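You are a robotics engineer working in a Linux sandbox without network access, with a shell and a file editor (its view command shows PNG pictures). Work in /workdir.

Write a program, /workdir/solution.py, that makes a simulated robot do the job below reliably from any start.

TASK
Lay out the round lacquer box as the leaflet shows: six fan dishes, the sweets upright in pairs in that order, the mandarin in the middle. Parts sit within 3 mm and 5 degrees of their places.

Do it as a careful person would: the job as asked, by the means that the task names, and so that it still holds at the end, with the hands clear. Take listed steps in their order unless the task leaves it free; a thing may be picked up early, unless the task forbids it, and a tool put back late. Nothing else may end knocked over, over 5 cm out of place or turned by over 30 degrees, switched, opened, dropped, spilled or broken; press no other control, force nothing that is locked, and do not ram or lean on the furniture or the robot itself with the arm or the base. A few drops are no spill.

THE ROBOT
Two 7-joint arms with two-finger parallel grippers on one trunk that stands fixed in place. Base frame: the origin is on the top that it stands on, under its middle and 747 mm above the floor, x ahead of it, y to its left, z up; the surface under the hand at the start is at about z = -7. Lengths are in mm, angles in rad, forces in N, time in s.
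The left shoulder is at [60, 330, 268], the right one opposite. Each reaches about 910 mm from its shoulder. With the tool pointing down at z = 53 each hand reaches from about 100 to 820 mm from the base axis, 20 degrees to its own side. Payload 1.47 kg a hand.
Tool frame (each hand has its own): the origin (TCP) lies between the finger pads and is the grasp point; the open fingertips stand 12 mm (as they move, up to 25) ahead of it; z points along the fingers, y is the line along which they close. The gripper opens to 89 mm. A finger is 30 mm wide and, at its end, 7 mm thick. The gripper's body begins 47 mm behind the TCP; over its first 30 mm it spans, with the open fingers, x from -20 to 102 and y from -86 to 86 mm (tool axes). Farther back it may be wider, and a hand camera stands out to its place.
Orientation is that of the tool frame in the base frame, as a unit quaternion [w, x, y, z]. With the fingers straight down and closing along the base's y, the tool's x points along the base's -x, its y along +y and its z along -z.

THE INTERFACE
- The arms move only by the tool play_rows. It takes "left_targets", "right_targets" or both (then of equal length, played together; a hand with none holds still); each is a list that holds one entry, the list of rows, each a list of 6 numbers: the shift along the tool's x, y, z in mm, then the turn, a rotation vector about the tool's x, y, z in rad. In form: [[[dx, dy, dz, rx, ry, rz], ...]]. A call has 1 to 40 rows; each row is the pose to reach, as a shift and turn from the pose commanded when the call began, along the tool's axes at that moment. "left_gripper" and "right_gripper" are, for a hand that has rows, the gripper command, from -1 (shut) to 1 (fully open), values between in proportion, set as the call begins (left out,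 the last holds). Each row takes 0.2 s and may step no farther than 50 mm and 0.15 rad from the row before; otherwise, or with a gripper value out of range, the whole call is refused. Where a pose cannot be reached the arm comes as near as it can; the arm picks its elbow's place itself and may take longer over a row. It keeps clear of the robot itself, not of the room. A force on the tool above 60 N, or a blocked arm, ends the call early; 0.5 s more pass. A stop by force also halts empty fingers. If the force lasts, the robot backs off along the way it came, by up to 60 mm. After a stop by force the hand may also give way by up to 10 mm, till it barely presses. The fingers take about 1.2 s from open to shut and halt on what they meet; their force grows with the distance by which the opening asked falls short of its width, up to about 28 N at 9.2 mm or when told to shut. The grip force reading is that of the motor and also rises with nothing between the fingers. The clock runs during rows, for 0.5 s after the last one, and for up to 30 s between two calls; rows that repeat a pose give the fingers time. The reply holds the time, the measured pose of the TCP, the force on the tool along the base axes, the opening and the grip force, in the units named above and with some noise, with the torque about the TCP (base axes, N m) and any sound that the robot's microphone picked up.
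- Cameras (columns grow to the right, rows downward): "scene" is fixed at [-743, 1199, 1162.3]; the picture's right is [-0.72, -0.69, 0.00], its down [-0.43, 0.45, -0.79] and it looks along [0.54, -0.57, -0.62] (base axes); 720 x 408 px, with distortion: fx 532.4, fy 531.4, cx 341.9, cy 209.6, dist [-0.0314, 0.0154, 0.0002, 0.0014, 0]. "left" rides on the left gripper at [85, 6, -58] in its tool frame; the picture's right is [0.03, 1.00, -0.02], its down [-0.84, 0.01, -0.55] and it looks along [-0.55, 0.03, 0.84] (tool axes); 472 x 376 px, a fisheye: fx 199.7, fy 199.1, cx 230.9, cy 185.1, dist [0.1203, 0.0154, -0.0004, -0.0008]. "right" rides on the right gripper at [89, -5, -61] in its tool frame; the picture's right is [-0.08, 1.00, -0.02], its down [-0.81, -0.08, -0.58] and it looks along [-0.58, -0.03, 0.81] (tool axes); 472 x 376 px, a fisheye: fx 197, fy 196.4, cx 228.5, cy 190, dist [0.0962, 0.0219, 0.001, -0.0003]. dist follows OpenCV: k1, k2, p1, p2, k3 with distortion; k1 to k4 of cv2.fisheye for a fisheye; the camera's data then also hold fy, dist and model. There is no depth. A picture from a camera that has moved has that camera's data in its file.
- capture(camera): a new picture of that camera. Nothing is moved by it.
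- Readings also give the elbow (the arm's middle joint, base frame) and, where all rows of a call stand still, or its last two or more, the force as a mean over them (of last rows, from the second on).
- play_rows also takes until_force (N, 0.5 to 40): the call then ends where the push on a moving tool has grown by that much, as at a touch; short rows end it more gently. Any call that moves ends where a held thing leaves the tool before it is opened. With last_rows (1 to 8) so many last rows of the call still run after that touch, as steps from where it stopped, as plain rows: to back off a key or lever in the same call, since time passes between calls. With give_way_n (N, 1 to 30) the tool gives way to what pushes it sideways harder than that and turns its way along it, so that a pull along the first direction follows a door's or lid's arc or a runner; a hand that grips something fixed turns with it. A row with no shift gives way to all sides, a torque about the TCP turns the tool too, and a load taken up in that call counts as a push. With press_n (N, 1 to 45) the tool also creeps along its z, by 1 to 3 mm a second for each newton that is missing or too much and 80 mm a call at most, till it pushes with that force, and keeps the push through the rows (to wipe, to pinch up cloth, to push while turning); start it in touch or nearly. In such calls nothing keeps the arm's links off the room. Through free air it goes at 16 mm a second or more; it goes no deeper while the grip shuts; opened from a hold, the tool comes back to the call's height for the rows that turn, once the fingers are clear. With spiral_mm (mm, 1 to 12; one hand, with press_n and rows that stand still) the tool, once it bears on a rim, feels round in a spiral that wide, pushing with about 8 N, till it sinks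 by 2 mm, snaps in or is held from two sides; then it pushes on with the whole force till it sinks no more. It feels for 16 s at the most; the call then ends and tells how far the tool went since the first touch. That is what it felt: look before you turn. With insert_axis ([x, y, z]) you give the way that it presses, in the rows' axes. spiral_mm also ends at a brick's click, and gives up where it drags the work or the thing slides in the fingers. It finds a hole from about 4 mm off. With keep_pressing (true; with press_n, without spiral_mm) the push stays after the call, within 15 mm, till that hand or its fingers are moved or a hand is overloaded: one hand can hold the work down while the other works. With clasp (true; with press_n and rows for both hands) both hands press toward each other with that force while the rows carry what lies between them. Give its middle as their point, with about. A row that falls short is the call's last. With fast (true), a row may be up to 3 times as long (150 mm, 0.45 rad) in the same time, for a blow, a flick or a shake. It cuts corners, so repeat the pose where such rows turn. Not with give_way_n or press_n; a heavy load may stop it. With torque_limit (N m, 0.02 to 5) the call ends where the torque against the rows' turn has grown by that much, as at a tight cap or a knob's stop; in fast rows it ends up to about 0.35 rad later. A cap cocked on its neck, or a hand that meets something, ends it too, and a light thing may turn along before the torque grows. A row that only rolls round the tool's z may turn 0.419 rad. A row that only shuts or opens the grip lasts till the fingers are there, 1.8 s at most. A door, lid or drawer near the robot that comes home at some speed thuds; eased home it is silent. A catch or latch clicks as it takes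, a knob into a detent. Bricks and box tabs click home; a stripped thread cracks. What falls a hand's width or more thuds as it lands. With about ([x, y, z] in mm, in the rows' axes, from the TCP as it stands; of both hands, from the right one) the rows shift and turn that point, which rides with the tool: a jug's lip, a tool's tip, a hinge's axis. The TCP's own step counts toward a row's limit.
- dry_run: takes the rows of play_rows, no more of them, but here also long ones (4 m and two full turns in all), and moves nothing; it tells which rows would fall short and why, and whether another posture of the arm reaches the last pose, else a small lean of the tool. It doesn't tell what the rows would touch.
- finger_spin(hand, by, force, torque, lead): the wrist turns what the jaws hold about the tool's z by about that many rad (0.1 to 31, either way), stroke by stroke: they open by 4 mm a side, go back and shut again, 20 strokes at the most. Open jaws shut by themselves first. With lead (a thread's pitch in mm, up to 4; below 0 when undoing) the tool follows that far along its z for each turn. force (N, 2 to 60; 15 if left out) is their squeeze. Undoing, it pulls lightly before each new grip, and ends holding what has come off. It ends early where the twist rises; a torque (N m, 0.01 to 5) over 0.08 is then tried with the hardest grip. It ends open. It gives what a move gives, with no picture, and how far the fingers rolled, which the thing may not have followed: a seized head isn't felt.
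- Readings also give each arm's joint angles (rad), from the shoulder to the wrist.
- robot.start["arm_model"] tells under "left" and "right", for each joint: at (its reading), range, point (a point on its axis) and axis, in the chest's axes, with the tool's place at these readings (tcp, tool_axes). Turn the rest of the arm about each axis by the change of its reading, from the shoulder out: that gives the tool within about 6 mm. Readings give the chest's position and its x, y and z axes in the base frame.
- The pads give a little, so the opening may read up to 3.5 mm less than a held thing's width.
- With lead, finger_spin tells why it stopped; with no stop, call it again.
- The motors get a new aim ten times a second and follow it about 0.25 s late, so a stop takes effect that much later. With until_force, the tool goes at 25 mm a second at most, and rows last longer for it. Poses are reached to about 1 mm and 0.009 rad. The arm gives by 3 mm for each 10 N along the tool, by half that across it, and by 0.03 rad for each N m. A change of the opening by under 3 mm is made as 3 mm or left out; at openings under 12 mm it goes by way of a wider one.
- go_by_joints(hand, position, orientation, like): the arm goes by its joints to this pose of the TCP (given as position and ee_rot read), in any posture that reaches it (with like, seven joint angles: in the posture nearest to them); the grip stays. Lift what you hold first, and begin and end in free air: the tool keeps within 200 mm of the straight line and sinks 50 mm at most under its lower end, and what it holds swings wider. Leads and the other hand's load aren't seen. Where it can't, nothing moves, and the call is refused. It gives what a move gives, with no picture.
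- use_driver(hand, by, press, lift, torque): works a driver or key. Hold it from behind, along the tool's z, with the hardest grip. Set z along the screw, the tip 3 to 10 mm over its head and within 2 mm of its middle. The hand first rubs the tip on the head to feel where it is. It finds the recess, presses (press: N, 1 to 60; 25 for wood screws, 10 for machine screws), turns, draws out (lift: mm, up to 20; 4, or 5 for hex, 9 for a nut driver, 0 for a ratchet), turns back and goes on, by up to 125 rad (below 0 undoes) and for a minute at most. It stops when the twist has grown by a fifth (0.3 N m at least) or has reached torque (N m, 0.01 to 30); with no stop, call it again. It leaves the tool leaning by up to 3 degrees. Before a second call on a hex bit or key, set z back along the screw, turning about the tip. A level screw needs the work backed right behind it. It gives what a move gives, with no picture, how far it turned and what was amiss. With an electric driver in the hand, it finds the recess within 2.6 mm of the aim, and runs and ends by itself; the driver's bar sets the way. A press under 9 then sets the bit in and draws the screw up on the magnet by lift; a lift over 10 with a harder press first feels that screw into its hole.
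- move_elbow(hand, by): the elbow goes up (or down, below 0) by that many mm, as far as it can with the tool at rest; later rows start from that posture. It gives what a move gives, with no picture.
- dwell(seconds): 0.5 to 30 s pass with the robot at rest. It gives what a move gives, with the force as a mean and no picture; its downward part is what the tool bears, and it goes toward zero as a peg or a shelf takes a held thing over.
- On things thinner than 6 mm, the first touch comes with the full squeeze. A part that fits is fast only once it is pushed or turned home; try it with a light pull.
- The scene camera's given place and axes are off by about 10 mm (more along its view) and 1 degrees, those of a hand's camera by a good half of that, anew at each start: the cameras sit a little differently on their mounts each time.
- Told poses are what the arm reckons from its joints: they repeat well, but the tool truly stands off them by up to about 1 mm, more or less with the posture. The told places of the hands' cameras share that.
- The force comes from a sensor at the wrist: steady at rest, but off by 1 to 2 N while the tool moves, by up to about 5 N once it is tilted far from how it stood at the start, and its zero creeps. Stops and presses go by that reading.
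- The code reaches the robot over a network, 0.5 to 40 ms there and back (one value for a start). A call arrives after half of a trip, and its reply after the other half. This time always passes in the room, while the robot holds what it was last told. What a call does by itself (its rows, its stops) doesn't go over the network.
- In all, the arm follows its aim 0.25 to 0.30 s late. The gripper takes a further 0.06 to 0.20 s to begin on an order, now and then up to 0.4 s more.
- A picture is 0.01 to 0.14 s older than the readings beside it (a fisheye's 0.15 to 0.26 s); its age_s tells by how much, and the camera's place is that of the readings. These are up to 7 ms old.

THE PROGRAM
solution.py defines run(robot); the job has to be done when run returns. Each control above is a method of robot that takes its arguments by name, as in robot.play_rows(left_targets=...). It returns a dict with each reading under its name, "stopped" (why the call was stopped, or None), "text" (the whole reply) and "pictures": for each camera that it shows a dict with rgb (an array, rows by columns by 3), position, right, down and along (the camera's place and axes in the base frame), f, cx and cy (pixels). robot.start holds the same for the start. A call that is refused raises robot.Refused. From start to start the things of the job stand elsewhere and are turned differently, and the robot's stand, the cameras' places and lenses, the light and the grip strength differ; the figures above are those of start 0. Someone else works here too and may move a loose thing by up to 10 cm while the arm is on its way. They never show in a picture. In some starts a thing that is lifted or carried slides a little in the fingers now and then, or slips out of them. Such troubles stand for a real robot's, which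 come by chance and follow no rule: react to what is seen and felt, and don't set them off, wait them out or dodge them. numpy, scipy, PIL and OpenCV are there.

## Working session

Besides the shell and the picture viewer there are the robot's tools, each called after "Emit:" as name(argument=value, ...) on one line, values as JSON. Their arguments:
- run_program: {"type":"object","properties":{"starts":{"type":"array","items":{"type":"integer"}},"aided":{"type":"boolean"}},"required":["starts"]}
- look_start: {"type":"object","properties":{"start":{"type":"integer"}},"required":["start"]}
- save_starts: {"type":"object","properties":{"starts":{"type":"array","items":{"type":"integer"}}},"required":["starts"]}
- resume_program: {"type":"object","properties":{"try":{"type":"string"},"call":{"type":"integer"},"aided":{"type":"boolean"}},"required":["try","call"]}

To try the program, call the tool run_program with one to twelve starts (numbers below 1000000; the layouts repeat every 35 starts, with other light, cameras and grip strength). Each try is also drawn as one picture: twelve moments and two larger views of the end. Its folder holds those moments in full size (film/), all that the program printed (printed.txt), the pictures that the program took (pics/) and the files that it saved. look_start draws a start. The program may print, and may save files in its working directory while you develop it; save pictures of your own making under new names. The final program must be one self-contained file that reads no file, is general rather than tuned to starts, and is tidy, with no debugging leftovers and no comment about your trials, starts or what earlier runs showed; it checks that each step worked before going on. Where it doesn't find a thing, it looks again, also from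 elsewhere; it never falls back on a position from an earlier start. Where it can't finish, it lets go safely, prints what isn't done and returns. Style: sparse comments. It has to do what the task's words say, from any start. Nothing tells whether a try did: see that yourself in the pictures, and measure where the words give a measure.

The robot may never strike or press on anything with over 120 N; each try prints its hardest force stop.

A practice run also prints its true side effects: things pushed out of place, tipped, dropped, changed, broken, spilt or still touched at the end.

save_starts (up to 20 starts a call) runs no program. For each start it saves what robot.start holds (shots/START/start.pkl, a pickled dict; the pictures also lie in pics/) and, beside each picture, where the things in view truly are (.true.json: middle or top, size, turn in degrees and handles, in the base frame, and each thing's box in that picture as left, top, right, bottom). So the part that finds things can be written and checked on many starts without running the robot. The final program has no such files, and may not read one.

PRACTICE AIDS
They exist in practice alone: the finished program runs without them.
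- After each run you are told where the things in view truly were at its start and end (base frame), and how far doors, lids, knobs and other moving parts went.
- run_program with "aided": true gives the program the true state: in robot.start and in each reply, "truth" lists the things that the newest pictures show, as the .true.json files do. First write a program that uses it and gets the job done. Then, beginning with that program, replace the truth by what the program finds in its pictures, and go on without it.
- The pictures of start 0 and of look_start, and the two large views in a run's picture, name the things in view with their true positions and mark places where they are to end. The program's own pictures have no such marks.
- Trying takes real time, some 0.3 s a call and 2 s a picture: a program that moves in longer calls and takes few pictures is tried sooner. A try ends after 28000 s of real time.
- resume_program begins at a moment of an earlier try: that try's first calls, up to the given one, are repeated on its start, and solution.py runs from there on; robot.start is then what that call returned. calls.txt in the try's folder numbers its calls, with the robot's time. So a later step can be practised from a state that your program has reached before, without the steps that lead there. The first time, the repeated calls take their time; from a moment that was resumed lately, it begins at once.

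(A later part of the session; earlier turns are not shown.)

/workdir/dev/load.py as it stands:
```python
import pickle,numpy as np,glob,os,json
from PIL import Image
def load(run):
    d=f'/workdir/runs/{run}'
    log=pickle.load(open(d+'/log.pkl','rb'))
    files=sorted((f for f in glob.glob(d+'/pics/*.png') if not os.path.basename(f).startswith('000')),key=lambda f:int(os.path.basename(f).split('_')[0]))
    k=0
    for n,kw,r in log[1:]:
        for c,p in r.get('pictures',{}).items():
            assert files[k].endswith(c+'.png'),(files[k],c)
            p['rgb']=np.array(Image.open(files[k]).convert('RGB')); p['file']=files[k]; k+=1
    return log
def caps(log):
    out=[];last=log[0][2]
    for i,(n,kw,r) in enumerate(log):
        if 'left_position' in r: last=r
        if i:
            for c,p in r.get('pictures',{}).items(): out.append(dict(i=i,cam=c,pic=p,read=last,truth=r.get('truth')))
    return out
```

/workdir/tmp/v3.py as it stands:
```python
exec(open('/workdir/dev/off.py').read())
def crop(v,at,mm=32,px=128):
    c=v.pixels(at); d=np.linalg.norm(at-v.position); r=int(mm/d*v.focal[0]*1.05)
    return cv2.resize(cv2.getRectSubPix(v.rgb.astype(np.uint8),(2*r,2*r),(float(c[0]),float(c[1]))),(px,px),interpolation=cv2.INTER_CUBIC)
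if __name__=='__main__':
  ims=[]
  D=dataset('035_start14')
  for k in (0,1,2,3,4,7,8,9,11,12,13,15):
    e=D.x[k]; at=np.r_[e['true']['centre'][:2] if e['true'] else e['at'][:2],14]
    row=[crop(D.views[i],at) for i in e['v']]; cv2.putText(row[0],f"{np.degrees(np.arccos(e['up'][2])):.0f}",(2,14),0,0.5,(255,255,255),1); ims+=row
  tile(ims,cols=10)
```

```bash
cd /workdir && cat src/h_job.py
```

```text
FINAL_SLACK = 1.9


class Job:
    def __init__(self, robot):
        self.robot = robot
        self.troubles = Trouble, robot.Refused
        self.hands = [Hand(robot, "right"), Hand(robot, "left")]
        self.scene = Scene()
        self.planner = Planner(self.scene, self.hands)
        self.hand = self.hands[0]
        self.holding = None
        self.hints, self.box_lost = {}, False

    def use(self, hand):
        """Only one hand works at a time; the other waits out of the way."""
        if hand is not self.hand:
            self.go(self.hand.rest)
        self.hand = hand
        if hand.contorted:
            self.straighten()

    def straighten(self):
        self.go(self.hand.overhead(-0.5, 360))
        with suppress(self.robot.Refused):
            self.hand.straighten()

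    def go(self, goal):
        self.hand.follow(self.planner.approach(self.hand, goal))

    def open_to(self, opening):
        """The jaws do not move by less than 3 mm, so small changes go by way of a wider opening."""
        change = opening - self.hand.opening
        if 0.8 < change < 3 and opening < FULLY_OPEN:
            self.hand.settle_at(opening + 5)
        if not -1.5 < change < 0.8:
            self.hand.open_to(opening)

    # Looking

    def look_from(self, poses, costs, opening=FULLY_OPEN):
        """A picture from the cheapest of these poses that the hand reaches."""
        hand, refused = self.hand, []
        for _ in range(10):
            pose = poses[np.argmin(costs + self.planner.misgiving(hand, poses, refused, 3.0))]
            if hand.out_of_reach(self.planner.approach(hand, pose) + [raised(pose, 15)]) is None:
                self.go(pose)
                self.open_to(opening)
                return hand.look()
            refused.append((hand, pose, 4.0))
        raise Trouble("no viewpoint is in reach")

    def inspect(self, at, height, turn=0.0):
        """Two pictures from over a place, with the wrist rolled in between."""
        options = {hand: self.planner.viewpoints(hand, at, height, turn) for hand in self.hands}
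        self.use(min(options, key=lambda hand: np.sort(options[hand][1])[:6].mean() + 0.5 * (hand is not self.hand)))
        poses, costs = options[self.hand]
        return [self.look_from(poses, costs + weight * np.abs(np.abs(poses[:, 3] - self.hand.pose[3]) - apart))
                for apart, weight in ((0.0, 0.1), (2.0, 2.0))]

    def survey(self, turn):
        """Pictures of the whole table from high up."""
        views = []
        for hand in self.hands:
            self.use(hand)
            self.go(hand.rest)
            self.open_to(FULLY_OPEN)
            for outward, radius in ((0.1 + turn, 400), (-0.85 + turn, 400), (-1.1 + turn, 240), (1.1, 400)):
                hand.follow([hand.overhead(outward, radius)])
                views.append(hand.look())
        return views

    def calibrate(self, hand):
        """Find how the hand's camera sits by looking at the box all round, and the table's height by touch."""
        self.use(hand)
        box = self.scene.box
        views = [self.look_from(*self.planner.stands(hand, np.array([[*box.at[:2], *stand]])))
                 for stand in ((180, 2.8, 0.25), (100, 0.8, 0), (100, 2.3, 0), (100, 3.9, 0), (100, 5.5, 0), (170, 4.6, 0.3))]
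        for scale in (1.0, 1.06, 0.94):
            at = find_box(views, scale)
            error, box, _ = fit_mount(views, np.zeros(6), Box(box.at if at is None else at, -np.pi / 2, scale), 6, (18, 12, 8, 4))
            box, _ = best_fit(seek_box(views, box, box_lines(box), range(-28, 29, 4)))
            error, box, share = fit_mount(views, error, box, 6, (3, 2))
            if share > 0.7:
                break
        else:
            raise Trouble("the box could not be measured")
        hand.table = self.feel_table(box)
        hand.mount_error, box, _ = fit_mount(views, error, replace(box, at=box.at * [1, 1, 0]), 0.02, (3, 2, 2))
        self.scene.box = replace(box, yaw=wrapped(box.yaw + np.pi / 2, SIXTH) - np.pi / 2)

    def feel_table(self, box):
        """The table's height in the base frame, from a light touch on the floor of the box."""
        hand, opening = self.hand, 16.0
        reach = BOX_FLOOR * box.scale + tip_ahead(opening)
        places = [box.place(key) for key in PLACES["mandarin"] + PLACES["dish"]]
        poses = np.array([[*place.at + tip_ahead(opening) * UP, np.pi, 0] for place in places])
        for touch in poses[np.argsort(self.planner.risk(hand, poses, opening) + (np.arange(7) > 0))]:
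            if hand.out_of_reach(self.planner.approach(hand, raised(touch, 70)) + [raised(touch, -6)]) is None:
                break
        else:
            return self.hands[0].table
        self.go(raised(touch, 70))
        self.open_to(opening)
        hand.follow([raised(touch, 26)])
        if hand.lower(raised(touch, 4), 3.0) < 2:
            hand.lower(raised(touch, -6), 0.6)
        table = hand.position[2] - reach
        hand.follow([raised(touch, 70)])
        if abs(table - hand.table - box.at[2]) > 4.5:
            raise Trouble("the box was not felt where it was seen")
        return table

    def prepare(self, attempt):
        scene, views = self.scene, self.survey(0.07 * attempt)
        at = find_box(views)
        if at is None:
            raise Trouble("the box was not found")
        scene.box, scene.tray, scene.things = Box(at, -np.pi / 2, 1.0), None, []
        for hand in self.hands:
            hand.wood = wood_chroma([view for view in views if view.hand is hand], scene.box)
        scene.tray = find_tray(views, scene.box)
        scene.room = Room(views, scene.covered)
        self.hands.sort(key=lambda hand: span(at - hand.base))
        for hand in self.hands:
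            self.calibrate(hand)
        scene.first_yaw = scene.box.yaw
        for view in views:
            view.correct(view.hand.mount_error)
        self.map_table(views if span(scene.box.at - at) < 15 else self.survey(0.0))

    def find_box(self, turn=0.0):
        views = self.inspect(self.scene.box.at, 210, turn)
        if not self.scene.locate_box(views):
            raise Trouble("the box was lost from sight")
        self.box_lost = False
        return views

    def map_table(self, views, turn=0.0):
        """Find the tray, all loose parts and the room around them."""
        scene = self.scene
        scene.tray = find_tray(views, scene.box) or scene.tray
        if scene.tray is None:
            raise Trouble("the tray was not found")
        for kind in ("dish", "mandarin"):
            scene.detect(views, kind, scene.box.at, 650)
        scene.room = Room(views, scene.covered)
        scene.detect(self.inspect(scene.tray.at, 240, turn), SWEETS[0], scene.tray.at, 170)

    def search(self, kind, attempt):
        """Look for a part where it may have got to, then over the whole table."""
        scene, unseen = self.scene, self.scene.unseen([kind])
        for at in self.hints.pop(kind, []):
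            scene.detect(self.inspect(at, 220 + 5 * (attempt % 5), attempt), kind, at, 150)
            if len(scene.unseen([kind])) < len(unseen):
                return
        self.find_box(attempt)
        views = self.survey(0.07 * (attempt % 4))
        self.map_table(views, attempt)
        if len(scene.unseen([kind])) >= len(unseen):
            scene.detect(views, kind, scene.box.at, 800)

    def lose(self, thing, *places):
        self.scene.things.remove(thing)
        self.hints[thing.kind] = places

    def follow_box(self, views, held=()):
        if not self.scene.track_box(views, held):
            self.box_lost = True
            raise Trouble("the box is not where it was")

    def measure(self, thing, near, opening):
        """Measure a part and its neighbours from straight above, with the hand near a pose. False if it is gone."""
        scene, hand, views = self.scene, self.hand, []
        poses, costs = self.planner.viewpoints(hand, thing.at, 175, hand.yaw(near))
        for wish in (hand.effort(poses, near) / 8, 2 * np.abs(np.abs(poses[:, 3] - near[3]) - 1.6)):
            views.append(self.look_from(poses, costs + wish, opening))
            if span(thing.at - scene.box.at) < BOX_RADIUS:
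                self.follow_box(views, [thing])
            for other in sorted(scene.parts(thing.at, thing, 65), key=lambda other: other.kind != "dish"):
                scene.track(views, other)
            if scene.track(views, thing):
                return True
        return False

    # Moving things

    def choose(self, moves):
        """The cheapest of the moves that the arm can make."""
        planner, refused = self.planner, []
        for _ in range(min(len(moves), 16)):
            move = min(moves, key=lambda m: m.cost + np.sum(planner.misgiving(m.hand, np.array([m.pick, m.put]), refused)))
            moves.remove(move)
            self.use(move.hand)
            short = move.hand.out_of_reach(planner.whole_way(move))
            if short is None:
                planner.failed += refused
                return move
            refused.append((move.hand, move.end_near(short), 4.0))
        planner.failed, planner.cramp_limit = planner.failed + refused if refused else [], CRAMPED
        self.straighten()
        raise Trouble("no grasp is in reach")

    def close_in(self, thing, near, opening):
        if not self.measure(thing, near, opening):
            self.lose(thing, thing.at)
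            raise Trouble(f"the {thing.kind} is not where it was")

    def reach_down(self, move, pose, opening):
        """Bring the fingers down beside a part."""
        self.go(raised(pose, 35))
        self.open_to(opening)
        if self.hand.lower(pose, 2.0) > 2.5:
            self.lose(move.thing, move.thing.at)
            raise Trouble(f"the fingers met something beside the {move.thing.kind}")

    def take(self, move):
        """Look at the part and grip it. False if the move has to be planned anew."""
        hand, thing, grasp, was = move.hand, move.thing, move.grasp, replace(move.thing)
        self.close_in(thing, move.pick, move.opening)
        yaw = hand.yaw(move.pick) + thing.yaw - was.yaw
        (pick,), (opening,), (cost,) = self.planner.picks(hand, thing, grasp, np.array([yaw]))
        if span(thing.at - was.at) > 8 or abs(pick[3] - move.pick[3]) > 0.2 or cost > move.cost + 2:
            return False
        self.reach_down(move, pick, opening)
        hand.settle_at(grasp.tight)
        astray = turned(pick[:3] + hand.table * UP - hand.position, -yaw) * [1, 0, 1]
        self.holding = replace(move, pick=pick, grasp=replace(grasp, offset=grasp.offset + astray))
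        if not -7 < hand.opening - grasp.width < 3 or thing.kind == "dish" and not hand.clamps:
            raise Trouble(f"the {thing.kind} is not squarely in the fingers")
        return True

    def carry(self, move):
        """Bring the part over its target. Returns the move as it now has to end."""
        planner, hand, thing, grasp, target = self.planner, move.hand, move.thing, move.grasp, move.target
        hand.follow(planner.carry_route(hand, thing, grasp, hand.pose, move.put), 30.0)
        if target.place is not None:
            self.follow_box([hand.look()], [grasp.held(thing, hand.pose[:3], hand.yaw(hand.pose))])
            target = self.scene.target(target.place)
        puts, costs = planner.puts(hand, thing, grasp, target)
        put = puts[np.argmin(costs + 10 * (puts[:, 3] - move.put[3]) ** 2)]
        hand.follow([at_height(put, hand.pose[2])], 15.0)
        return replace(move, target=target, put=put)

    def seat(self, move, asides, slack):
        """Lower a part till it bears, trying a little aside where it or a finger catches on an edge."""
        hand = self.hand
        above = hand.lower(raised(move.put, 16), 3.0) + 16
        for aside in [[0, 0]] + asides if above < 24 else []:
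            goal = move.put + np.r_[turned(np.r_[aside, 0], move.target.yaw), 0, 0]
            if any(aside):
                hand.follow([raised(hand.pose, 3), raised(goal, above + 3)], 5.0)
            above = hand.lower(raised(goal, -2), 1.2) - 2
            if move.thing.kind == "dish" and not hand.clamps:
                raise Trouble("the dish has slipped out")
            if above < slack:
                return
        raise Trouble(f"the {move.thing.kind} does not go into its place")

    def release_in_dish(self, grasp, scale):
        """Open far enough to free a sweet, but not so far that the dish hangs on the backs of the fingers."""
        hand, room = self.hand, (DISH_OUTER - DISH_INNER - 2 * DISH_WALL) * scale - 2 * PLATE_THICK - 1.1
        hand.move(at_height(hand.pose, hand.position[2] - hand.table + 1.3), 2.0)
        for _ in range(3):
            hand.settle_at(grasp.loose)
            if grasp.width < hand.opening < room:
                return
            hand.settle_at(min(grasp.tight, hand.opening - 3))
        hand.settle_at(grasp.loose)

    def set_down(self, move):
        hand, thing, grasp, place = move.hand, move.thing, move.grasp, move.target.place
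        if not place:
            self.seat(move, [], 10)
        elif thing.kind == "dish":
            self.seat(move, [[0, 1.3], [0, -1.3], [1.2, 0], [-1.2, 0]], 3.5)
        else:
            self.seat(move, [[-0.9, -0.9 * place[1]], [0.9, -0.9 * place[1]]], 4.5)
        if place and thing.kind != "dish":
            self.release_in_dish(grasp, thing.scale)
        else:
            hand.settle_at(grasp.loose + 1)
        self.holding, left = None, grasp.held(thing, hand.pose[:3], hand.yaw(hand.pose))
        thing.at, thing.yaw, thing.place = np.r_[left.at[:2], move.target.at[2]], left.yaw, place
        self.withdraw()

    def withdraw(self):
        hand, pose = self.hand, self.hand.pose
        hand.move(raised(pose, 14), 4.0)
        hand.follow([raised(pose, HOVER)])

    def transfer(self, move):
        thing = move.thing
        if self.take(move):
            origin = thing.at
            self.set_down(self.carry(self.holding))
            if not self.measure(thing, self.hand.pose, self.hand.opening):
                self.planner.left_behind.append(origin)
                self.lose(thing, origin, thing.at)
                raise Trouble(f"the {thing.kind} has not arrived")

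    def push(self, move):
        hand, sweet, was = move.hand, move.thing, move.thing.at
        self.close_in(sweet, move.pick, move.opening)
        target = self.scene.target(sweet.place)
        start, end, rest = self.planner.push_poses(hand, sweet, move.grasp, target, hand.yaw(move.pick))
        if span(sweet.at - was) < 3 and rest < self.miss(sweet.place) - 0.2:
            self.reach_down(move, start, move.opening)
            if hand.move(end, 1.2):
                hand.move(end, 1.2)
            hand.move(raised(hand.between(end, start, 1.5 / span(end - start))[0], 12), 4.0)
            hand.follow([raised(end, HOVER)])
            sweet.at = move.grasp.held(sweet, end[:3], hand.yaw(end)).at
            self.close_in(sweet, move.pick, move.opening)

    def turn_box(self, move):
        """Turn the box on the spot by one of its dishes, and ease that dish back to the middle of its play."""
        scene, hand, dish, turn = self.scene, move.hand, move.thing, move.target.yaw - move.thing.yaw
        if not self.take(move):
            return
        grasp, self.holding, self.box_lost = self.holding.grasp, None, True
        try:
            for pose in self.planner.arc(hand, dish, grasp, turn)[1:]:
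                stopped = hand.move(pose, 15.0)
                scene.move_box(replace(scene.box, yaw=scene.box.yaw + wrapped(hand.yaw(hand.pose) + grasp.turn - dish.yaw)))
                if stopped or not hand.clamps:
                    raise Trouble("the box does not turn with its dish")
            self.follow_box([hand.look()], [dish])
            hand.move(at_height(grasp.poses(hand, dish.at, dish.yaw - grasp.turn), hand.pose[2]), 2.0)
        finally:
            hand.settle_at(grasp.loose + 1)
        self.withdraw()
        self.find_box()
        self.close_in(dish, self.hand.pose, FULLY_OPEN)

    def miss(self, key):
        """How far the part at a place is off, in mm; a dish's turn counts 3 mm to 5 degrees."""
        thing, target = self.scene.placed(key), self.scene.target(key)
        turn = np.degrees(abs(wrapped(thing.yaw - target.yaw))) if thing.kind == "dish" else 0
        return max(span(thing.at - target.at), 0.6 * turn)

    def let_go(self):
        """Put whatever may be held back where it came from, or else down, and draw the hand up."""
        hand, move, self.holding = self.hand, self.holding, None
        if move:
            self.lose(move.thing, move.thing.at, hand.pose[:3])
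            if hand.clamps or move.thing.kind != "dish":
                with suppress(*self.troubles):
                    if span(hand.pose - move.pick) > 3:
                        hand.follow(self.planner.carry_route(hand, move.thing, move.grasp, hand.pose, move.pick), 30.0)
                hand.lower(at_height(hand.pose, move.pick[2]), 1.5)
            hand.settle_at(max(move.grasp.loose, hand.opening + 3))
        above = hand.to_polar(at_height(hand.pose, max(hand.pose[2], 90)))
        for outward in (0, 15, 40, 80, -40):
            if not hand.move(hand.from_polar(above + [outward, 0, 0, 0, 0]), 15.0):
                break

    def wrong(self, kind, slack):
        """The places that need work. Each correction of a part makes the next one less worth while."""
        tolerance = max(slack, 2.2 if kind == "dish" else 1.6 if kind == "mandarin" else 1.2)
        return [key for key in PLACES[kind] if not self.scene.placed(key)
                or self.miss(key) > tolerance + 0.35 * self.scene.placed(key).corrections]

    def needed_turn(self, kind, keys):
        """Places right beside an arm's column are turned away from it; the box goes back before the mandarin."""
        scene, planner = self.scene, self.planner
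        if scene.placed(()):
            return 0.0
        if kind == "mandarin":
            back = np.clip(wrapped(scene.first_yaw - scene.box.yaw), -2.6, 2.6)
            return back if abs(back) > 0.2 else 0.0
        if planner.cramp(scene.target(keys[0]).at) < planner.cramp_limit:
            return 0.0
        return planner.handy_turn(keys[:1] + [key for key in sum(PLACES.values(), []) if not scene.placed(key)])

    def step(self, kind, keys, attempt):
        """One move towards having parts of this kind at these places."""
        scene, planner = self.scene, self.planner
        if self.box_lost:
            self.find_box(attempt)
        askew = next((scene.placed(key) for key in keys if scene.placed(key)), None)
        if kind in self.hints or not askew and not scene.loose(kind):
            return self.search(kind, attempt)
        keys = [askew.place] if askew else [key for key in keys if planner.cramp(scene.target(key).at) < planner.cramp_limit] or keys
        turn = self.needed_turn(kind, keys)
        turns = turn and (planner.box_turns(turn) or planner.box_turns(turn / 2))
        if turns:
            moves = turns
        elif askew:
            askew.corrections += 1
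            moves = planner.pushes(askew, scene.target(askew.place)) if kind in SWEETS else []
            if not moves and kind in SWEETS and self.miss(askew.place) < 2.7:
                return self.measure(askew, self.hand.pose, self.hand.opening)
            moves = moves or planner.plan([askew], [scene.target(askew.place)])
        else:
            moves = planner.plan(scene.loose(kind), [scene.target(key) for key in keys])
        move = self.choose(list(moves))
        try:
            return self.turn_box(move) if turns else self.push(move) if move.is_push else self.transfer(move)
        except self.troubles:
            planner.failed.append((move.hand, move.end_near(move.hand.pose), 3.0))
            raise

    def succeeds(self, action, *arguments):
        try:
            action(*arguments)
            return True
        except self.troubles as trouble:
            print(f"Trying again: {trouble}")
            self.let_go()
            return False

    def fill(self, kind, slack=0.0):
        """Work until all places of this kind hold their part."""
        for attempt in range(14 + 3 * len(PLACES[kind])):
            if self.wrong(kind, slack):
                self.succeeds(self.step, kind, self.wrong(kind, slack), attempt)
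        if not all(map(self.scene.placed, PLACES[kind])):
            raise Trouble(f"a {kind} could not be placed")

    def review(self):
        """Look closely at every part in the box. True if all are in their places."""
        scene = self.scene
        self.succeeds(self.find_box)
        for thing in sorted(scene.things, key=lambda thing: bearing(thing.at - scene.box.at)):
            thing.corrections = 0
            if thing.kind != "dish" and not self.box_lost:
                self.succeeds(self.close_in, thing, self.hand.pose, FULLY_OPEN)
        return not self.box_lost and not any(self.wrong(kind, FINAL_SLACK) for kind in PLACES)

    def lay_out(self):
        for hand in self.hands:
            hand.follow([at_height(hand.pose, HIGH), hand.rest])
        if not any(self.succeeds(self.prepare, attempt) for attempt in range(5)):
            raise Trouble("the set was not found")
        for kind in PLACES:
            self.fill(kind)
        for _ in range(3):
            if self.review():
                break
            for kind in PLACES:
                self.fill(kind, FINAL_SLACK)


def run(robot):
    job = Job(robot)
    try:
        job.lay_out()
    except job.troubles as trouble:
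        print(f"Giving up: {trouble}")
    with suppress(*job.troubles):
        job.let_go()
        job.go(job.hand.rest)
    for kind, keys in PLACES.items():
        wrong = [key for key in keys if not job.scene.placed(key) or job.miss(key) > 3]
        if wrong:
            print(f"Not done: {kind}, {len(wrong)} of {len(keys)} not in place")
```

```bash
cd /workdir && cat dev/rec.py mk && cat tmp/t1.py && cat tmp/t3.py && cat dev/off.py | head -80
```

```text
# ---- development recorder (not part of the final program) ----
import pickle as _pickle, traceback as _tb, time as _time
np.set_printoptions(precision=1, suppress=True, linewidth=200)
_NOTES = []
class _Rec:
    def __init__(s, robot):
        s._r = robot; s.start = robot.start; s.Refused = robot.Refused; s.log = [('start', {}, robot.start)]; s.pics = 0; s.real = 0
    def __getattr__(s, name):
        f = getattr(s._r, name)
        def call(**k):
            t = _time.time()
            try: r = f(**k)
            except s._r.Refused as e:
                s.log.append((name, k, {'refused': str(e)})); raise
            s.real += _time.time() - t
            s.pics += len(r.get('pictures', {})); s.log.append((name, k, r)); return r
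        return call
def _note(*a): _NOTES.append(f'{len(_REC.log)-1}/p{_REC.pics} ' + ' '.join(f'{x:.2f}' if isinstance(x, float) else str(x) for x in a))
def _true(kind, at, hand, now=False):
    T = next((r['truth'] for n, k, r in _REC.log[::-1] if (now or n == 'capture') and r.get('truth')), [])
    T = [t for t in T if kind.split()[0] in t['name'] and 'centre' in t]
    if not T: return None
    t = min(T, key=lambda t: span(np.array(t['centre']) - at)); p = np.r_[t['centre'][:2], t['foot_top_z'][0] - hand.table]; y = np.radians(t['yaw'])
    if kind == 'dish': y += np.pi / 2; p = p + 2.85 * t['size'][0] / 106.4 * unit(y)
    return p, y, t['tilt']
def _err(th, hand):
    kind = getattr(th, 'kind', 'lacquer'); t = _true(kind, th.at, hand)
    if t is None or kind != 'lacquer' and span(t[0] - th.at) > 25: return ''
    y = f' {np.degrees(wrapped(th.yaw - t[1], SIXTH if kind == "lacquer" else 2 * np.pi)):.1f}deg' if kind in ('dish', 'lacquer') else ''
    return f'E{th.at - t[0]}{y}' + (f' TILT{t[2]}' if t[2] else '')
def _wrap(owner, name, after):
    f = owner[name] if isinstance(owner, dict) else getattr(owner, name)
    def g(*a, **k):
        r = f(*a, **k); after(r, *a, **k); return r
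    owner.__setitem__(name, g) if isinstance(owner, dict) else setattr(owner, name, g)
_S = {}
_wrap(globals(), 'fit_outline', lambda r, *a, **k: _S.update(share=float(r[1])))
_wrap(globals(), 'fit_dish', lambda r, *a, **k: _S.update(col='', fit=r[0]))
_wrap(globals(), 'fit_round', lambda r, *a, **k: _S.update(fit=replace(r[0])))
_wrap(globals(), 'colour_misfit', lambda r, *a, **k: _S.update(col=float(r)))
_wrap(globals(), 'fit_mount', lambda r, v, *a, **k: _note('mount', v[0].hand.name, r[0][:3], np.degrees(r[0][3:]), _err(r[1], v[0].hand), f's{r[1].scale:.4f}', float(r[2]), 'table', float(v[0].hand.table)))
_wrap(Scene, 'track', lambda r, s, v, t: _note(' track', t.kind[:5], bool(r), _S['share'], _S['col'], _S['con'], _err(t, v[0].hand)))
_wrap(Scene, 'track_box', lambda r, s, v, *a: _note(' box', bool(r), _S['share'], _err(s.box, v[0].hand)))
_wrap(Scene, 'detect', lambda r, s, v, kind, *a: _note('detect', kind, a, 'unseen', ''.join(k[0] for k in s.unseen(PLACES)), [f'{t.kind[0]}{t.belief:.2f}{_err(t, v[0].hand) or t.at}' for t in s.things if t.place is None and (t.kind == kind or kind in SWEETS and t.kind in SWEETS)]))
def _inh(r, s, m):
    h = m.hand; yaw = h.yaw(h.pose); x = m.grasp.held(m.thing, h.position - h.table * UP, yaw); tr = _true(m.thing.kind, x.at, h, True)
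    _note(' held', tr and span(tr[0] - x.at) < 20 and (turned(tr[0] - x.at, -yaw), tr[2]))
_wrap(Job, 'carry', _inh)
_wrap(Hand, 'lower', lambda r, h, *a: _note(' lower', float(r), h.force, _REC.log[-1][2]['stopped'] and _REC.log[-1][2]['stopped'][:30]))
_wrap(Hand, 'move', lambda r, h, *a, **k: r and not k and _note(' STOP', r, h.force))
_wrap(Hand, 'out_of_reach', lambda r, h, p: r is not None and _note(' dry', r, _REC.log[-1][2]['text'][:150]))
_wrap(Hand, 'settle_at', lambda r, h, o: _note(' grip', float(o), h.opening, _REC.log[-1][2][h.name + '_finger_force']))
_wrap(Hand, 'straighten', lambda r, h: _note(' straighten', h.joints))
_wrap(Job, 'choose', lambda m, *a: _note(f'TURN {m.target.yaw - m.thing.yaw:.2f}' if m.is_push and m.thing.kind == 'dish' else 'PUSH' if m.is_push else 'PLAN', getattr(m.thing, 'kind', 'BOX')[:5], m.hand.name, float(m.cost), m.pick, getattr(m.target, 'place', ''), m.put, m.grasp.offset, float(m.opening)))
def _rel(s, t, at=None): g = s.scene.target(t.place); return turned((t.at if at is None else at) - g.at, -g.yaw)[:2]
_wrap(Job, 'measure', lambda r, s, t, *a: t.place is not None and _note(' MISS', t.kind[:5], t.place, bool(r), _rel(s, t), _err(t, s.hand)))
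_wrap(globals(), 'contrast', lambda r, *a, **k: _S.update(con=float(r)))
_D = dict(hand=[], track=[], box=[], detect=[], views=[])
def _d(t): return None if t is None else dict(vars(t), cls=type(t).__name__, at=t.at.copy())
def _before(owner, n, fn):
    f = getattr(owner, n)
    def g(*a, **k):
        e = fn(*a, **k); r = f(*a, **k); e and e(r); return r
    setattr(owner, n, g)
def _tr(s, V, t, *a):
    _S.update(col='', con='')
    e = dict(v=[v.k for v in V], was=_d(t), past=[_d(b) for b in s.bodies(t.at, t, 130)], true=_true(t.kind, t.at, V[0].hand), white=s.white, box=_d(s.box), id=id(t)); _D['track'].append(e)
    return lambda r: e.update(now=_d(t), ok=r)
def _bx(s, V, held=()):
    e = dict(v=[v.k for v in V], was=_d(s.box), things=[_d(b) for b in s.parts(s.box.at)], held=[_d(h) for h in held], true=_true('lacquer', s.box.at, V[0].hand)); _D['box'].append(e)
    return lambda r: e.update(now=_d(s.box), ok=r)
_before(Scene, 'track', _tr); _before(Scene, 'track_box', _bx)
_before(Scene, 'detect', lambda s, V, kind, around, reach: _D['detect'].append(dict(v=[v.k for v in V], kind=kind, around=around, reach=reach, box=_d(s.box), things=[_d(t) for t in s.things], white=s.white, past=[_d(s.tray)])))
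def _lk(r, h): r.k = len(_D['views']); _D['views'].append(dict(i=len(_REC.log) - 1, hand=h.name, opening=r.opening))
_wrap(Hand, 'look', _lk)
_JOB = []
_wrap(Job, '__init__', lambda r, s, robot: _JOB.insert(0, s))
def _score():
    J = _JOB[0]; S = J.scene; b = _true('lacquer', S.box.at, J.hand); out = []
    B = b and Box(b[0], S.box.yaw + wrapped(b[1] - S.box.yaw, SIXTH), S.box.scale)
    for kind, keys in PLACES.items():
        out.append(kind[0])
        for key in keys:
            t = B and _true(kind, B.place(key).at, J.hand); e = t and span(t[0] - B.place(key).at)
            out.append((f'{J.miss(key):.1f}' if S.placed(key) else '-') + (f'/{e:.1f}' + (f'T{t[2]}' if t[2] else '') if t and e < 25 else ''))
    return ' '.join(out)
_print = print
def print(*a):
    _note('PRINT', *a); _S['n'] = _S.get('n', 0) + 1
    if _S['n'] < 7 or not a[0].startswith('Trying'): _print(a[0].replace('Trying again: ', '')[-700:])
_run = run
def run(robot):
    global _REC
    _REC = rec = _Rec(robot); t = _time.time(); _NOTES.clear(); _S.clear(); [v.clear() for v in _D.values()]
    try: _run(rec)
    except Exception:
        print(_tb.format_exc()[-900:])
    finally:
        try: _print(_score())
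        except Exception: _print(_tb.format_exc()[-300:])
        _print(f'calls {len(rec.log)} pics {rec.pics} real {_time.time() - t:.0f} s, robot {rec.real:.0f} s')
        if type(robot).__name__ != 'Replay':
            for n, k, r in rec.log[1:]:
                for p in r.get('pictures', {}).values(): p['rgb'] = None
            _D['hands'] = {h.name: {k: getattr(h, k) for k in ('name', 'mount', 'mount_error', 'table', 'wood', 'base', 'side')} for h in _JOB[0].hands}
            _pickle.dump(_D, open('data.pkl', 'wb'))
            _pickle.dump(rec.log, open('log.pkl', 'wb')); open('notes.txt', 'w').write('\n'.join(_NOTES) + '\n')
#!/bin/bash
cd /workdir; if [ "$1" = final ]; then cat src/*.py > solution.py; else cat src/*.py dev/rec.py $1 > solution.py; fi; python -c "import solution" && wc -l solution.py
exec(open('/workdir/tmp/v3.py').read().split('if __name')[0])
AXES = np.array([np.sin(lean) * unit(turn) + np.cos(lean) * UP for lean in np.radians(np.arange(0, 181, 18))
                 for turn in np.linspace(0, 2 * np.pi, max(1, round(30 * np.sin(lean))), endpoint=False)])
def reach_of(shape, along):
    core = shape.height - shape.waist - shape.fillet
    lean = np.maximum(along, (core - shape.waist) / shape.fillet)
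    across = np.sqrt(excess(1 - along ** 2))
    return (shape.radius - shape.fillet) * across + core * np.abs(along) + shape.fillet * (lean * along + np.sqrt(excess(1 - lean ** 2)) * across)
def ring_of(view, middle):
    towards = normalised(view.position - middle); across = normalised(np.cross(towards, view.axes[:, 1]))
    return CIRCLE[:, :2] @ [across, np.cross(towards, across)]
def fit_any(views, thing, middle, axes=AXES, dbg=None):
    rings = np.array([ring_of(v, middle) for v in views]); R = 13.3 * thing.scale
    shift, seen, found = map(np.array, zip(*(trace_edge(v, middle + R * ring, ring, 6.5) for v, ring in zip(views, rings))))
    if dbg is not None: dbg[:] = middle + (R + shift)[..., None] * rings
    rings, edge, used = rings[:, ::2], (R + shift)[:, ::2, None] * rings[:, ::2], (seen & found)[:, ::2]
    beyond = (edge @ rings.transpose(0, 2, 1) - thing.scale * reach_of(thing.shape, np.moveaxis(rings @ axes.T, -1, 0))[:, :, None]).astype(np.float32)
    moves = np.zeros((len(axes), 4)); slopes = np.concatenate([rings, np.ones_like(rings[..., :1])], -1)
    for width in (3, 1.5, 0.8, 0.8):
        gaps = beyond - np.moveaxis(slopes @ moves.T, -1, 0)[:, :, None].astype(np.float32)
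        miss, slope = gaps.max(-1)[:, used], slopes[np.arange(len(views))[:, None], gaps.argmax(-1)][:, used]
        weights = 1 / (1 + (miss / width) ** 2); weighted = (slope * weights[..., None] ** 2).transpose(0, 2, 1)
        prior = np.diag([0.1, 0.1, 0.1, 20])
        moves += np.linalg.solve(weighted @ slope + prior, weighted @ miss[..., None] - prior @ moves[..., None])[..., 0]
    shares = weights.sum(1) / max(seen[:, ::2].sum(), 72); k = shares.argmax()
    return middle + moves[k, :3], axes[k], shares[k], moves[k, 3], shares
if __name__ == '__main__':
  import time; ims=[]
  for name in runs('035'):
    D = dataset(name); out = []
    for e in D.x:
        t = Thing(e['kind'], e['at'], e['scale']); V = [D.views[i] for i in e['v']]
        S = round_spots(V[:1], BALL, t.scale, t.at[:2] - 100, t.at[:2] + 100, lambda p: span(p - t.at) < 60)
        if not S: out.append(f'{t.kind[:2]} nospot'); continue
        t0=time.time()
        f = max((fit_any(V, t, S[0] + z * UP, AXES[::5]) for z in range(8, 40, 5)), key=lambda f: f[2]); dbg = []
        for _ in range(2): f = fit_any(V, t, f[0], dbg=dbg)
        tr = e['true2']; lean = np.degrees(np.arccos(f[1][2]))
        out.append(f"{t.kind[:2]} {tr['tilt'] if tr else '~%.0f' % np.degrees(np.arccos(np.clip(e['up'][2],-1,1)))}>{lean:.0f}/{np.degrees(wrapped(bearing(f[1]) - bearing(e['up']))):.0f} z{f[0][2] / t.scale:.1f} s{f[2]:.2f}/{f[4][0]:.2f} r{f[3]:.1f}")
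    print(name, f'{time.time()-t0:.1f}', ' | '.join(out))
exec(open('/workdir/dev/off.py').read())
C=pickle.load(open('tmp/cook.pkl','rb')); G=lattice(np.arange(-20,20.1,0.5),np.arange(-20,20.1,0.5),[0])[:,:,0]; m=(span(G)<11.5).astype(np.float32)
def feats(im):
    L=np.log(im.sum(2)+10); b=lambda s: blur(L*m,s)/(blur(m,s)+1e-6); d=(b(1.4)-b(6))[m>0]; n=(L-b(1.4))[m>0]
    return 100*d.std(),100*n.std(),-100*np.cbrt((d**3).mean())
R={}
for name,kind,lean,im in C: R.setdefault((kind[:2],lean>90),{}).setdefault(name[1:3]+'_'+name[9:],[]).append(feats(im))
for k in sorted(R):
    print(k,' '.join(f'{n}:'+'/'.join(f'{x:.1f}' for x in (max if k[1] else min)(v)) for n,v in R[k].items()))
# offline harness: loads src modules and builds Views from logs
import sys,glob,pickle,types; sys.path.insert(0,'/workdir/dev')
from load import *
from PIL import Image
for _f in sorted(glob.glob('/workdir/src/*.py')): exec(compile(open(_f).read(),_f,'exec'),globals())
np.set_printoptions(precision=2,suppress=True,linewidth=190)
def fakehand(start,name):
    q=start[name+'_ee_rot']; R=Rotation.from_quat([*q[1:],q[0]]).as_matrix(); p,A=camera_place(start['pictures'][name])
    return types.SimpleNamespace(name=name,mount=(R.T@(p-start[name+'_position']),R.T@A),mount_error=np.zeros(6),opening=88.7,base=np.array([60,330 if name=='left' else -330,0.]),wood=np.zeros(2),table=-5.0)
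def views(run,cal=None):
    L=load(run); H={n:fakehand(L[0][2],n) for n in('left','right')}; V=[]
    if cal:
        for n in H: H[n].mount_error=np.array(cal.get(n,np.zeros(6)))
    for c in caps(L):
        if c['cam']=='scene': continue
        h=H[c['cam']]; h.opening=c['read'][c['cam']+'_width']; v=View(c['pic'],h); v.truth=c['truth']; v.i=c['i']; v.read=c['read']; V.append(v)
    return L,H,V
def tile(ims,path='/workdir/tmp/b.png',cols=4,scale=1):
    ims=[np.ascontiguousarray(np.clip(i if i.ndim==3 else np.dstack([i]*3),0,255).astype(np.uint8)) for i in ims]
    if scale!=1: ims=[cv2.resize(i,None,fx=scale,fy=scale,interpolation=cv2.INTER_AREA if scale<1 else cv2.INTER_CUBIC) for i in ims]
    Hh=max(i.shape[0] for i in ims);W=max(i.shape[1] for i in ims)
    ims=[np.pad(i,((0,Hh-i.shape[0]),(0,W-i.shape[1]),(0,0))) for i in ims]
    while len(ims)%cols: ims.append(ims[0]*0)
    Image.fromarray(np.vstack([np.hstack(ims[i:i+cols]) for i in range(0,len(ims),cols)])).save(path)
def cal011(s):
    c=pickle.load(open('/workdir/tmp/cal.pkl','rb')); return {n:c[s,n][:6] for n in('left','right') if (s,n) in c}
def setup011(s):
    c=pickle.load(open('/workdir/tmp/cal2.pkl','rb')); L,H,V=views(f'011_start{s}',{n:c[s,n][:6] for n in('left','right') if (s,n) in c})
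    x=c.get((s,'left'),c[s,'right']); B=Box(x[6:9],x[9],x[10])
    for n in H: H[n].wood=wood_chroma([v for v in V if v.hand.name==n],B)
    S=[v for n in H for v in [w for w in V if w.hand.name==n][:3]]
    return L,H,V,S,B
def truths(V,key):
    out=[]
    for v in V:
        for t in v.truth or []:
            if any(k in t['name'] for k in key) and 'centre' in t and not any(o['name']==t['name'] and np.hypot(*(np.array(o['centre'])-t['centre'])[:2])<5 for o in out): out.append(t)
    return out
def dish_truth(t):
    s=t['size'][0]/106.4; yaw=np.radians(t['yaw']+90); return Thing('dish',np.r_[t['centre'][:2],t['foot_top_z'][0]]+(DISH_MIDDLE-79.3)*s*unit(yaw),yaw)
def obj(d):
    if d is None: return None
    d=dict(d); return globals()[d.pop('cls')](**d)
def dataset(name):
    D=pickle.load(open(f'/workdir/data/{name}.pkl' if os.path.exists(f'/workdir/data/{name}.pkl') else f'/workdir/runs/{name}/data.pkl','rb')); L=load(name); H={n:types.SimpleNamespace(**h) for n,h in D['hands'].items()}; V=[]
    for v in D['views']:
        h=H[v['hand']]; h.opening=v['opening']; r=L[v['i']][2]; w=View(r['pictures'][h.name],h); w.truth=r.get('truth'); w.i=v['i']; V.append(w)
    for k in('hand','track','box','detect'):
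        for e in D[k]:
            e['n']=e['v'][0]+1; e['v']=[V[i] for i in e['v']]
            for f in('was','now','box'):
                if f in e: e[f]=obj(e[f])
            for f in('past','things','held'):
                if f in e: e[f]=[obj(x) for x in e[f]]
        D[k]=[types.SimpleNamespace(**e) for e in D[k]]
    D['views']=V; D['log']=L; D['hands']=H
    return types.SimpleNamespace(**D)
def overlay(v,pts,crop=None,zoom=3,colors=((0,255,0),(255,0,255),(0,200,255)),mask=True):
    im=v.rgb*(0.6+0.4*v.unhidden[...,None]) if mask else v.rgb
    im=cv2.resize(im,None,fx=zoom,fy=zoom,interpolation=cv2.INTER_CUBIC); P=[]
    for p,c in zip(pts,colors):
        q=(v.pixels(p)+0.5)*zoom-0.5; P.append(q)
        for x,y in q: cv2.circle(im,(int(round(x)),int(round(y))),1,c,-1)
    if crop:
        c=(P[0].min(0)+P[0].max(0))/2; w,h=crop if isinstance(crop,tuple) else (crop,crop)
        im=cv2.getRectSubPix(np.clip(im,0,255).astype(np.uint8),(w,h),(float(c[0]),float(c[1])))
    return im
def sil(t,v): return t.at+silhouette(t,v)[0] if t.kind!='dish' else t.at+t.scale*turned(RIM_POINTS,t.yaw)
def runs(*a): return sorted(f for x in a for f in os.listdir('/workdir/runs') if f==x or f.startswith(x) and '_' not in x)
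```

```bash
cd /workdir && cat tmp/e14.py && cat tmp/ed.py && cat tmp/b3.py && ls data runs
```

```text
_X = []
def _rg(t, tilt, height, along=-8):
    w = t.shape.width * t.scale
    return Grasp(tilt, tool_axes(0, tilt) @ [along, 0, tip_ahead(w - 2) - 2] - height * UP, 0.0, w, w - 2, w + 10, 0.0)
def _truth(kind, at):
    T = next((r['truth'] for n, k, r in _REC.log[::-1] if n == 'capture' and r.get('truth')), [])
    T = [t for t in T if kind.split()[0] in t['name'] and 'centre' in t and span(np.array(t['centre']) - at) < 70]
    return T[0] if T else None
def _drags(self):
    S = self.scene; out = []
    for i, t in enumerate([t for k in (2, 4, 0, 5) for t in S.loose(SWEETS[k])]):
        for j in range(3 if t.shape is COOKIE else 1):
            try:
                m = self.choose([m for m in self.planner.moves([t], [replace(t)])]); h = m.hand
                self.close_in(t, m.pick, 14.0); was = t.at; yaw = h.yaw(m.pick); tilt = m.pick[4] or (0, 0, 0.35)[j]
                low = tool_axes(yaw, tilt) @ [-15 if tilt else 0, 0, tip_ahead(14)]
                pose = h.poses(t.at + (t.shape.height - 3.5 * (t.shape is BALL)) * t.scale * UP - low, yaw, tilt)
                self.go(raised(pose, 35)); h.follow([raised(pose, 8)], 10.0)
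                f0 = h.force[2]; F = (1.0, 1.5, 2.0, 2.5)[i % 4]; a = h.lower(raised(pose, -5), 0.6, F) - 5; f1 = h.force[2] - f0
                way = unit(yaw + (np.pi / 2, 0, 2.4)[(j + (t.shape is BALL) * i) % 3]); d = (2.0, 4.0)[(i + j) % 2]
                h.move(h.pose + np.r_[d * way, 0, 0], 1.2); f2 = h.force[2] - f0
                h.move(raised(h.pose, 12), 4.0); self.withdraw(); self.close_in(t, m.pick, 14.0)
                out.append(f'{t.kind[:2]} t{tilt:.1f} F{F} z{a:.1f} f{f1:.1f},{f2:.1f} d{d}->{turned(t.at - was, -bearing(way))[:2]}')
            except self.troubles as e: out.append(str(e)[:30]); self.let_go()
    _note('DRAG', ' | '.join(out))
def _views(self, t, tag):
    h = self.hand; V = []
    poses, costs = self.planner.viewpoints(h, t.at, 175, h.yaw(h.pose))
    V.append(self.look_from(poses, costs + h.effort(poses, h.pose) / 8)); tr = _truth(t.kind, t.at)
    at = np.r_[tr['centre'][:2], 0] if tr else t.at
    for roll in (0.8, 2.35, 3.9, 5.5):
        V.append(self.look_from(*self.planner.stands(h, np.array([[*at[:2], 55, roll, 0.0]]))))
    _X.append(dict(kind=t.kind, up=t.up.copy(), at=t.at.copy(), v=[v.k for v in V], true=tr, true2=_truth(t.kind, t.at), tag=tag, scale=t.scale))
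    _note('STATE', t.kind[:5], tag, 'lean', float(np.degrees(np.arccos(np.clip(t.up[2], -1, 1)))), tr and (tr['tilt'], _X[-1]['true2'] and _X[-1]['true2']['tilt'], np.array(tr['centre']) - t.at - h.table * UP))
    return V, _X[-1]['true2'] or tr
def _rolls(self):
    S, P = self.scene, self.planner; rng = np.random.default_rng(int(S.box.at[0] * 10))
    for kind in SWEETS:
        t = max(S.loose(kind), key=lambda t: -P.cramp(t.at)); home = replace(t); t.up = UP.copy()
        try:
            spots = [replace(t, at=s.at) for s in P.spare_places(replace(t, kind='dish'), [t])]; best = []
            for s, h in product(spots, self.hands):
                c = sum(P.puts(h, t, _rg(t, tilt, 12), s)[1] for tilt in (-0.45, 1.05)) + 3 * stretch(h, t.at)
                best += [(c[k], k, s, h) for k in range(12)]
            best.sort(key=lambda b: b[0]); spot = best[0][2]
            while span(t.at - spot.at) > 10: self.transfer(self.choose(P.moves([t], [spot])))
            for c, k, s, h in [b for b in best if b[2] is spot][:10]:
                self.use(h); yaw = np.radians(30 * k); a, b = (_rg(t, tilt, 12).poses(h, spot.at, yaw) for tilt in (-0.45, 1.05))
                if h.out_of_reach(P.approach(h, raised(a, 60)) + [a, b]) is None: break
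            _note('SPOT', spot.at, float(c), h.name, a, b)
            lean = 0
            for step, (t1, t2) in enumerate([(1.05, -0.45), (-0.45, 1.05), (1.05, -0.45), (1.05, -0.45)] if t.shape is COOKIE else
                                            [(rng.choice([0.45, 0.6, 0.75]), -0.45), (1.05, -0.45), (rng.choice([0.2, 0.5]), -0.45), (-0.45, 1.05), (-0.45, rng.choice([0.2, 0.5, 1.05]))]):
                height = lambda lean: t.scale * ((10.5 if lean < 0.3 else 15) if t.shape is BALL else 16 * np.sin(lean) + 8.2 * abs(np.cos(lean)))
                g = _rg(t, t1, height(lean)); a = g.poses(h, t.at, yaw)
                t.up = tool_axes(yaw, t2) @ (t.up @ tool_axes(yaw, t1)); b = _rg(t, t2, height(np.arccos(np.clip(t.up[2], -1, 1)))).poses(h, spot.at, yaw)
                self.go(raised(a, 45)); self.open_to(g.width + 14); r = h.lower(a, 2.0); h.settle_at(g.tight)
                h.follow([raised(a, 25), raised(b, 25)], 30.0); h.lower(raised(b, 10), 3.0); h.lower(raised(b, -4), 1.2)
                h.move(at_height(h.pose, h.position[2] - h.table + 1.3), 2.0); h.settle_at(g.loose); self.withdraw(); t.at = spot.at.copy()
                V, tr = _views(self, t, f'{step}:{t2 - t1:.2f}')
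                if tr:
                    lean = np.radians(tr['tilt']); t.up = np.cos(lean) * UP + np.sin(lean) * normalised(t.up * [1, 1, 0])
                    t.at = np.r_[tr['centre'][:2], 0] - 2.5 * (t.shape is BALL) * t.up * [1, 1, 0]
            g = _rg(t, 0.0, height(lean), 0); a = g.poses(h, t.at, yaw); self.go(raised(a, 45)); self.open_to(g.width + 14); h.lower(a, 2.0); h.settle_at(g.tight)
            puts, costs = P.puts(h, t, g, home); b = puts[costs.argmin()]
            h.follow(P.carry_route(h, t, g, a, b), 30.0); h.lower(raised(b, -3), 2.0); h.settle_at(g.loose); self.withdraw(); t.at = home.at
        except self.troubles as e: _note('FAIL', str(e)); self.let_go()
    self.inspect(S.tray.at, 220)
def _lay(self):
    for hand in self.hands: hand.follow([at_height(hand.pose, HIGH), hand.rest])
    any(self.succeeds(self.prepare, a) for a in range(3)); _D['x'] = _X
    _drags(self); _rolls(self)
Job.lay_out = _lay
def _score(): return ''
_p2 = print
def print(*a): a[0].startswith('Not done') or _p2(*a)
def sub(f,a,b,n=1):
    f='/workdir/src/'+[x for x in __import__('os').listdir('/workdir/src') if x.startswith(f+'_')][0] if len(f)==1 else f
    s=open(f).read(); assert a in s,(f,a); open(f,'w').write(s.replace(a,b) if n==0 else s.replace(a,b,n))
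def cut(f,a,b,new):
    f='/workdir/src/'+[x for x in __import__('os').listdir('/workdir/src') if x.startswith(f+'_')][0] if len(f)==1 else f
    s=open(f).read(); i=s.index(a); j=s.index(b,i+1) if b else len(s); open(f,'w').write(s[:i]+new+s[j:])
import sys,pickle,re,numpy as np,glob,os
seen=set()
for run in sorted(glob.glob('runs/0[23]*')):
    if not os.path.exists(run+'/log.pkl') or not os.path.exists(run+'/notes.txt'): continue
    L=pickle.load(open(f'{run}/log.pkl','rb')); N=open(f'{run}/notes.txt').read().splitlines()
    P=[(int(re.match(r'\d+',l)[0]),l) for l in N if re.search(' PLAN ',l)]; ev=[]
    for i,(n,k,r) in enumerate(L):
        if n=='play_rows' and 'left the tool' in (r.get('stopped') or '') and 'until_force' not in k:
            h='left' if 'left_targets' in k else 'right'
            if np.abs(k[h+'_targets']).max()<3: continue
            j=max(j for j in range(i) if h+'_gripper' in L[j][1]); j=max(q for q in range(j,i) if L[q][0]=='play_rows' and np.abs(L[q][1][h+'_targets']).max()<.01)
            pl=[l for a,l in P if a<i]
            ev.append(f"#{len(pl)} {pl[-1].split()[2] if pl else ''} call+{i-j} dt{r['clock']-L[j][2]['clock']:.1f} d{np.round(np.array(r[h+'_position'])-L[j][2][h+'_position'])} {r['stopped'][11:17]}")
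    print(run[5:],len(P),' | '.join(ev))
data:
015_start0.pkl
015_start12.pkl
015_start16.pkl
016_start36.pkl
016_start37.pkl
016_start38.pkl
016_start39.pkl
016_start40.pkl
016_start41.pkl
016_start43.pkl
016_start45.pkl
016_start46.pkl
016_start48.pkl
016_start49.pkl
016_start50.pkl
017_start47.pkl
017_start51.pkl
017_start70.pkl
017_start71.pkl
017_start74.pkl
017_start75.pkl
024_start0.pkl
024_start1.pkl
024_start4.pkl
024_start7.pkl
025_start1.pkl
025_start10.pkl
025_start13.pkl
025_start15.pkl
025_start24.pkl
025_start29.pkl
025_start3.pkl
025_start30.pkl
025_start33.pkl
025_start5.pkl
032_start11.pkl
032_start15.pkl
032_start23.pkl
032_start24.pkl
032_start29.pkl
032_start30.pkl
034_start14.pkl
034_start17.pkl
034_start18.pkl
034_start20.pkl
034_start21.pkl
034_start22.pkl
034_start25.pkl
034_start26.pkl
034_start27.pkl
034_start31.pkl
034_start6.pkl
034_start8.pkl
035_start14.pkl
035_start22.pkl
035_start25.pkl
035_start27.pkl
map0.pkl
map1.pkl
map2.pkl
map3.pkl
src_025
src_034

runs:
002_start1
004_start0
005_start0
006_start0
007_start0
008_start0
009_start0
010_start0
011_start0
011_start1
011_start15
011_start19
011_start7
011_start9
012_start0
013_start0
014_start0
015_start0
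015_start12
015_start16
016_start36
016_start37
016_start38
016_start39
016_start40
016_start41
016_start43
016_start45
016_start46
016_start48
016_start49
016_start50
017_start47
017_start51
017_start70
017_start71
017_start74
017_start75
018_start70
019_start71
019_start75
020_start0
020_start71
020_start75
021_start0
021_start12
021_start71
021_start75
022_start15
022_start28
022_start30
022_start4
023_start0
023_start12
023_start15
023_start28
023_start30
023_start32
023_start4
023_start9
024_start0
024_start1
024_start4
024_start7
025_start1
025_start10
025_start13
025_start15
025_start24
025_start29
025_start3
025_start30
025_start33
025_start5
026_start4
027_start4
028_start4
029_start0
029_start1
029_start2
029_start3
030_start24
030_start30
031_start24
031_start3
032_start11
032_start15
032_start23
032_start24
032_start29
032_start30
033_start0
033_start1
033_start7
034_start14
034_start17
034_start18
034_start20
034_start21
034_start22
034_start25
034_start26
034_start27
034_start31
034_start6
034_start8
035_start14
035_start22
035_start25
035_start27
```

```bash
cd /workdir && python tmp/b3.py | grep '#' | cut -c1-250; df -h /workdir | tail -1; nproc; cat tmp/v3.py
```

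```text
020_start0 0 #0  call+2 dt1.0 d[-0.  0. 32.] row 3  | #0  call+2 dt1.4 d[-0. -0. 40.] row 5 
020_start75 0 #0  call+2 dt1.4 d[-0.  0. 40.] row 5  | #0  call+2 dt0.8 d[-0.  1.  4.] row 1 
021_start0 0 #0  call+1 dt1.7 d[-0. -0. 30.] row 4 
021_start12 0 #0  call+3 dt4.1 d[ 0.  0. -0.] row 11 | #0  call+3 dt4.4 d[ 0.  0. -0.] row 11
021_start71 0 #0  call+3 dt4.2 d[-1.  0. -0.] row 11
022_start4 0 #0  call+1 dt0.7 d[-0. -0.  3.] row 3  | #0  call+1 dt1.0 d[-0.  0.  6.] row 4 
023_start12 0 #0  call+2 dt3.4 d[-0.  1. -0.] row 6  | #0  call+2 dt3.3 d[-0.  0. -0.] row 6 
023_start15 0 #0  call+1 dt0.8 d[ 0. -0.  1.] row 1  | #0  call+1 dt0.5 d[0. 0. 1.] row 1  | #0  call+1 dt0.6 d[-0.  0.  1.] row 1 
023_start28 0 #0  call+1 dt0.9 d[-0.  0.  7.] row 3 
023_start9 0 #0  call+2 dt3.2 d[ 1.  0. -0.] row 6 
025_start15 24 #4 dish call+1 dt1.6 d[-0.  0. 44.] row 5 
025_start24 29 #9 dish call+2 dt3.2 d[ 0. 24. 46.] row 4 
025_start29 6 #5 dish call+29 dt49.3 d[  57. -128.   80.] row 18
025_start30 19 #1 dish call+2 dt3.5 d[104.  23.  43.] row 7 
032_start15 23 #4 dish call+1 dt1.2 d[ 0.  0. 44.] row 5 
032_start24 22 #1 dish call+1 dt1.4 d[ 0.  0. 46.] row 5  | #7 dish call+1 dt1.5 d[ 0.  0. 46.] row 5 
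033_start0 12 #5 cocoa call+2 dt3.1 d[-0.  0. -1.] row 6  | #6 cocoa call+2 dt3.0 d[-0.  0.  0.] row 6  | #10 almon call+2 dt3.1 d[-0.  0. -0.] row 6 
034_start20 25 #12 green call+2 dt3.2 d[92. 87. 42.] row 6  | #14 cocoa call+2 dt5.1 d[125. 305.  44.] row 16
034_start21 20 #4 dish call+1 dt1.7 d[-0. -1. 46.] row 5 
/dev/vda        252G  6.3G   75G   8% /
2
exec(open('/workdir/dev/off.py').read())
def crop(v,at,mm=32,px=128):
    c=v.pixels(at); d=np.linalg.norm(at-v.position); r=int(mm/d*v.focal[0]*1.05)
    return cv2.resize(cv2.getRectSubPix(v.rgb.astype(np.uint8),(2*r,2*r),(float(c[0]),float(c[1]))),(px,px),interpolation=cv2.INTER_CUBIC)
if __name__=='__main__':
  ims=[]
  D=dataset('035_start14')
  for k in (0,1,2,3,4,7,8,9,11,12,13,15):
    e=D.x[k]; at=np.r_[e['true']['centre'][:2] if e['true'] else e['at'][:2],14]
    row=[crop(D.views[i],at) for i in e['v']]; cv2.putText(row[0],f"{np.degrees(np.arccos(e['up'][2])):.0f}",(2,14),0,0.5,(255,255,255),1); ims+=row
  tile(ims,cols=10)
```

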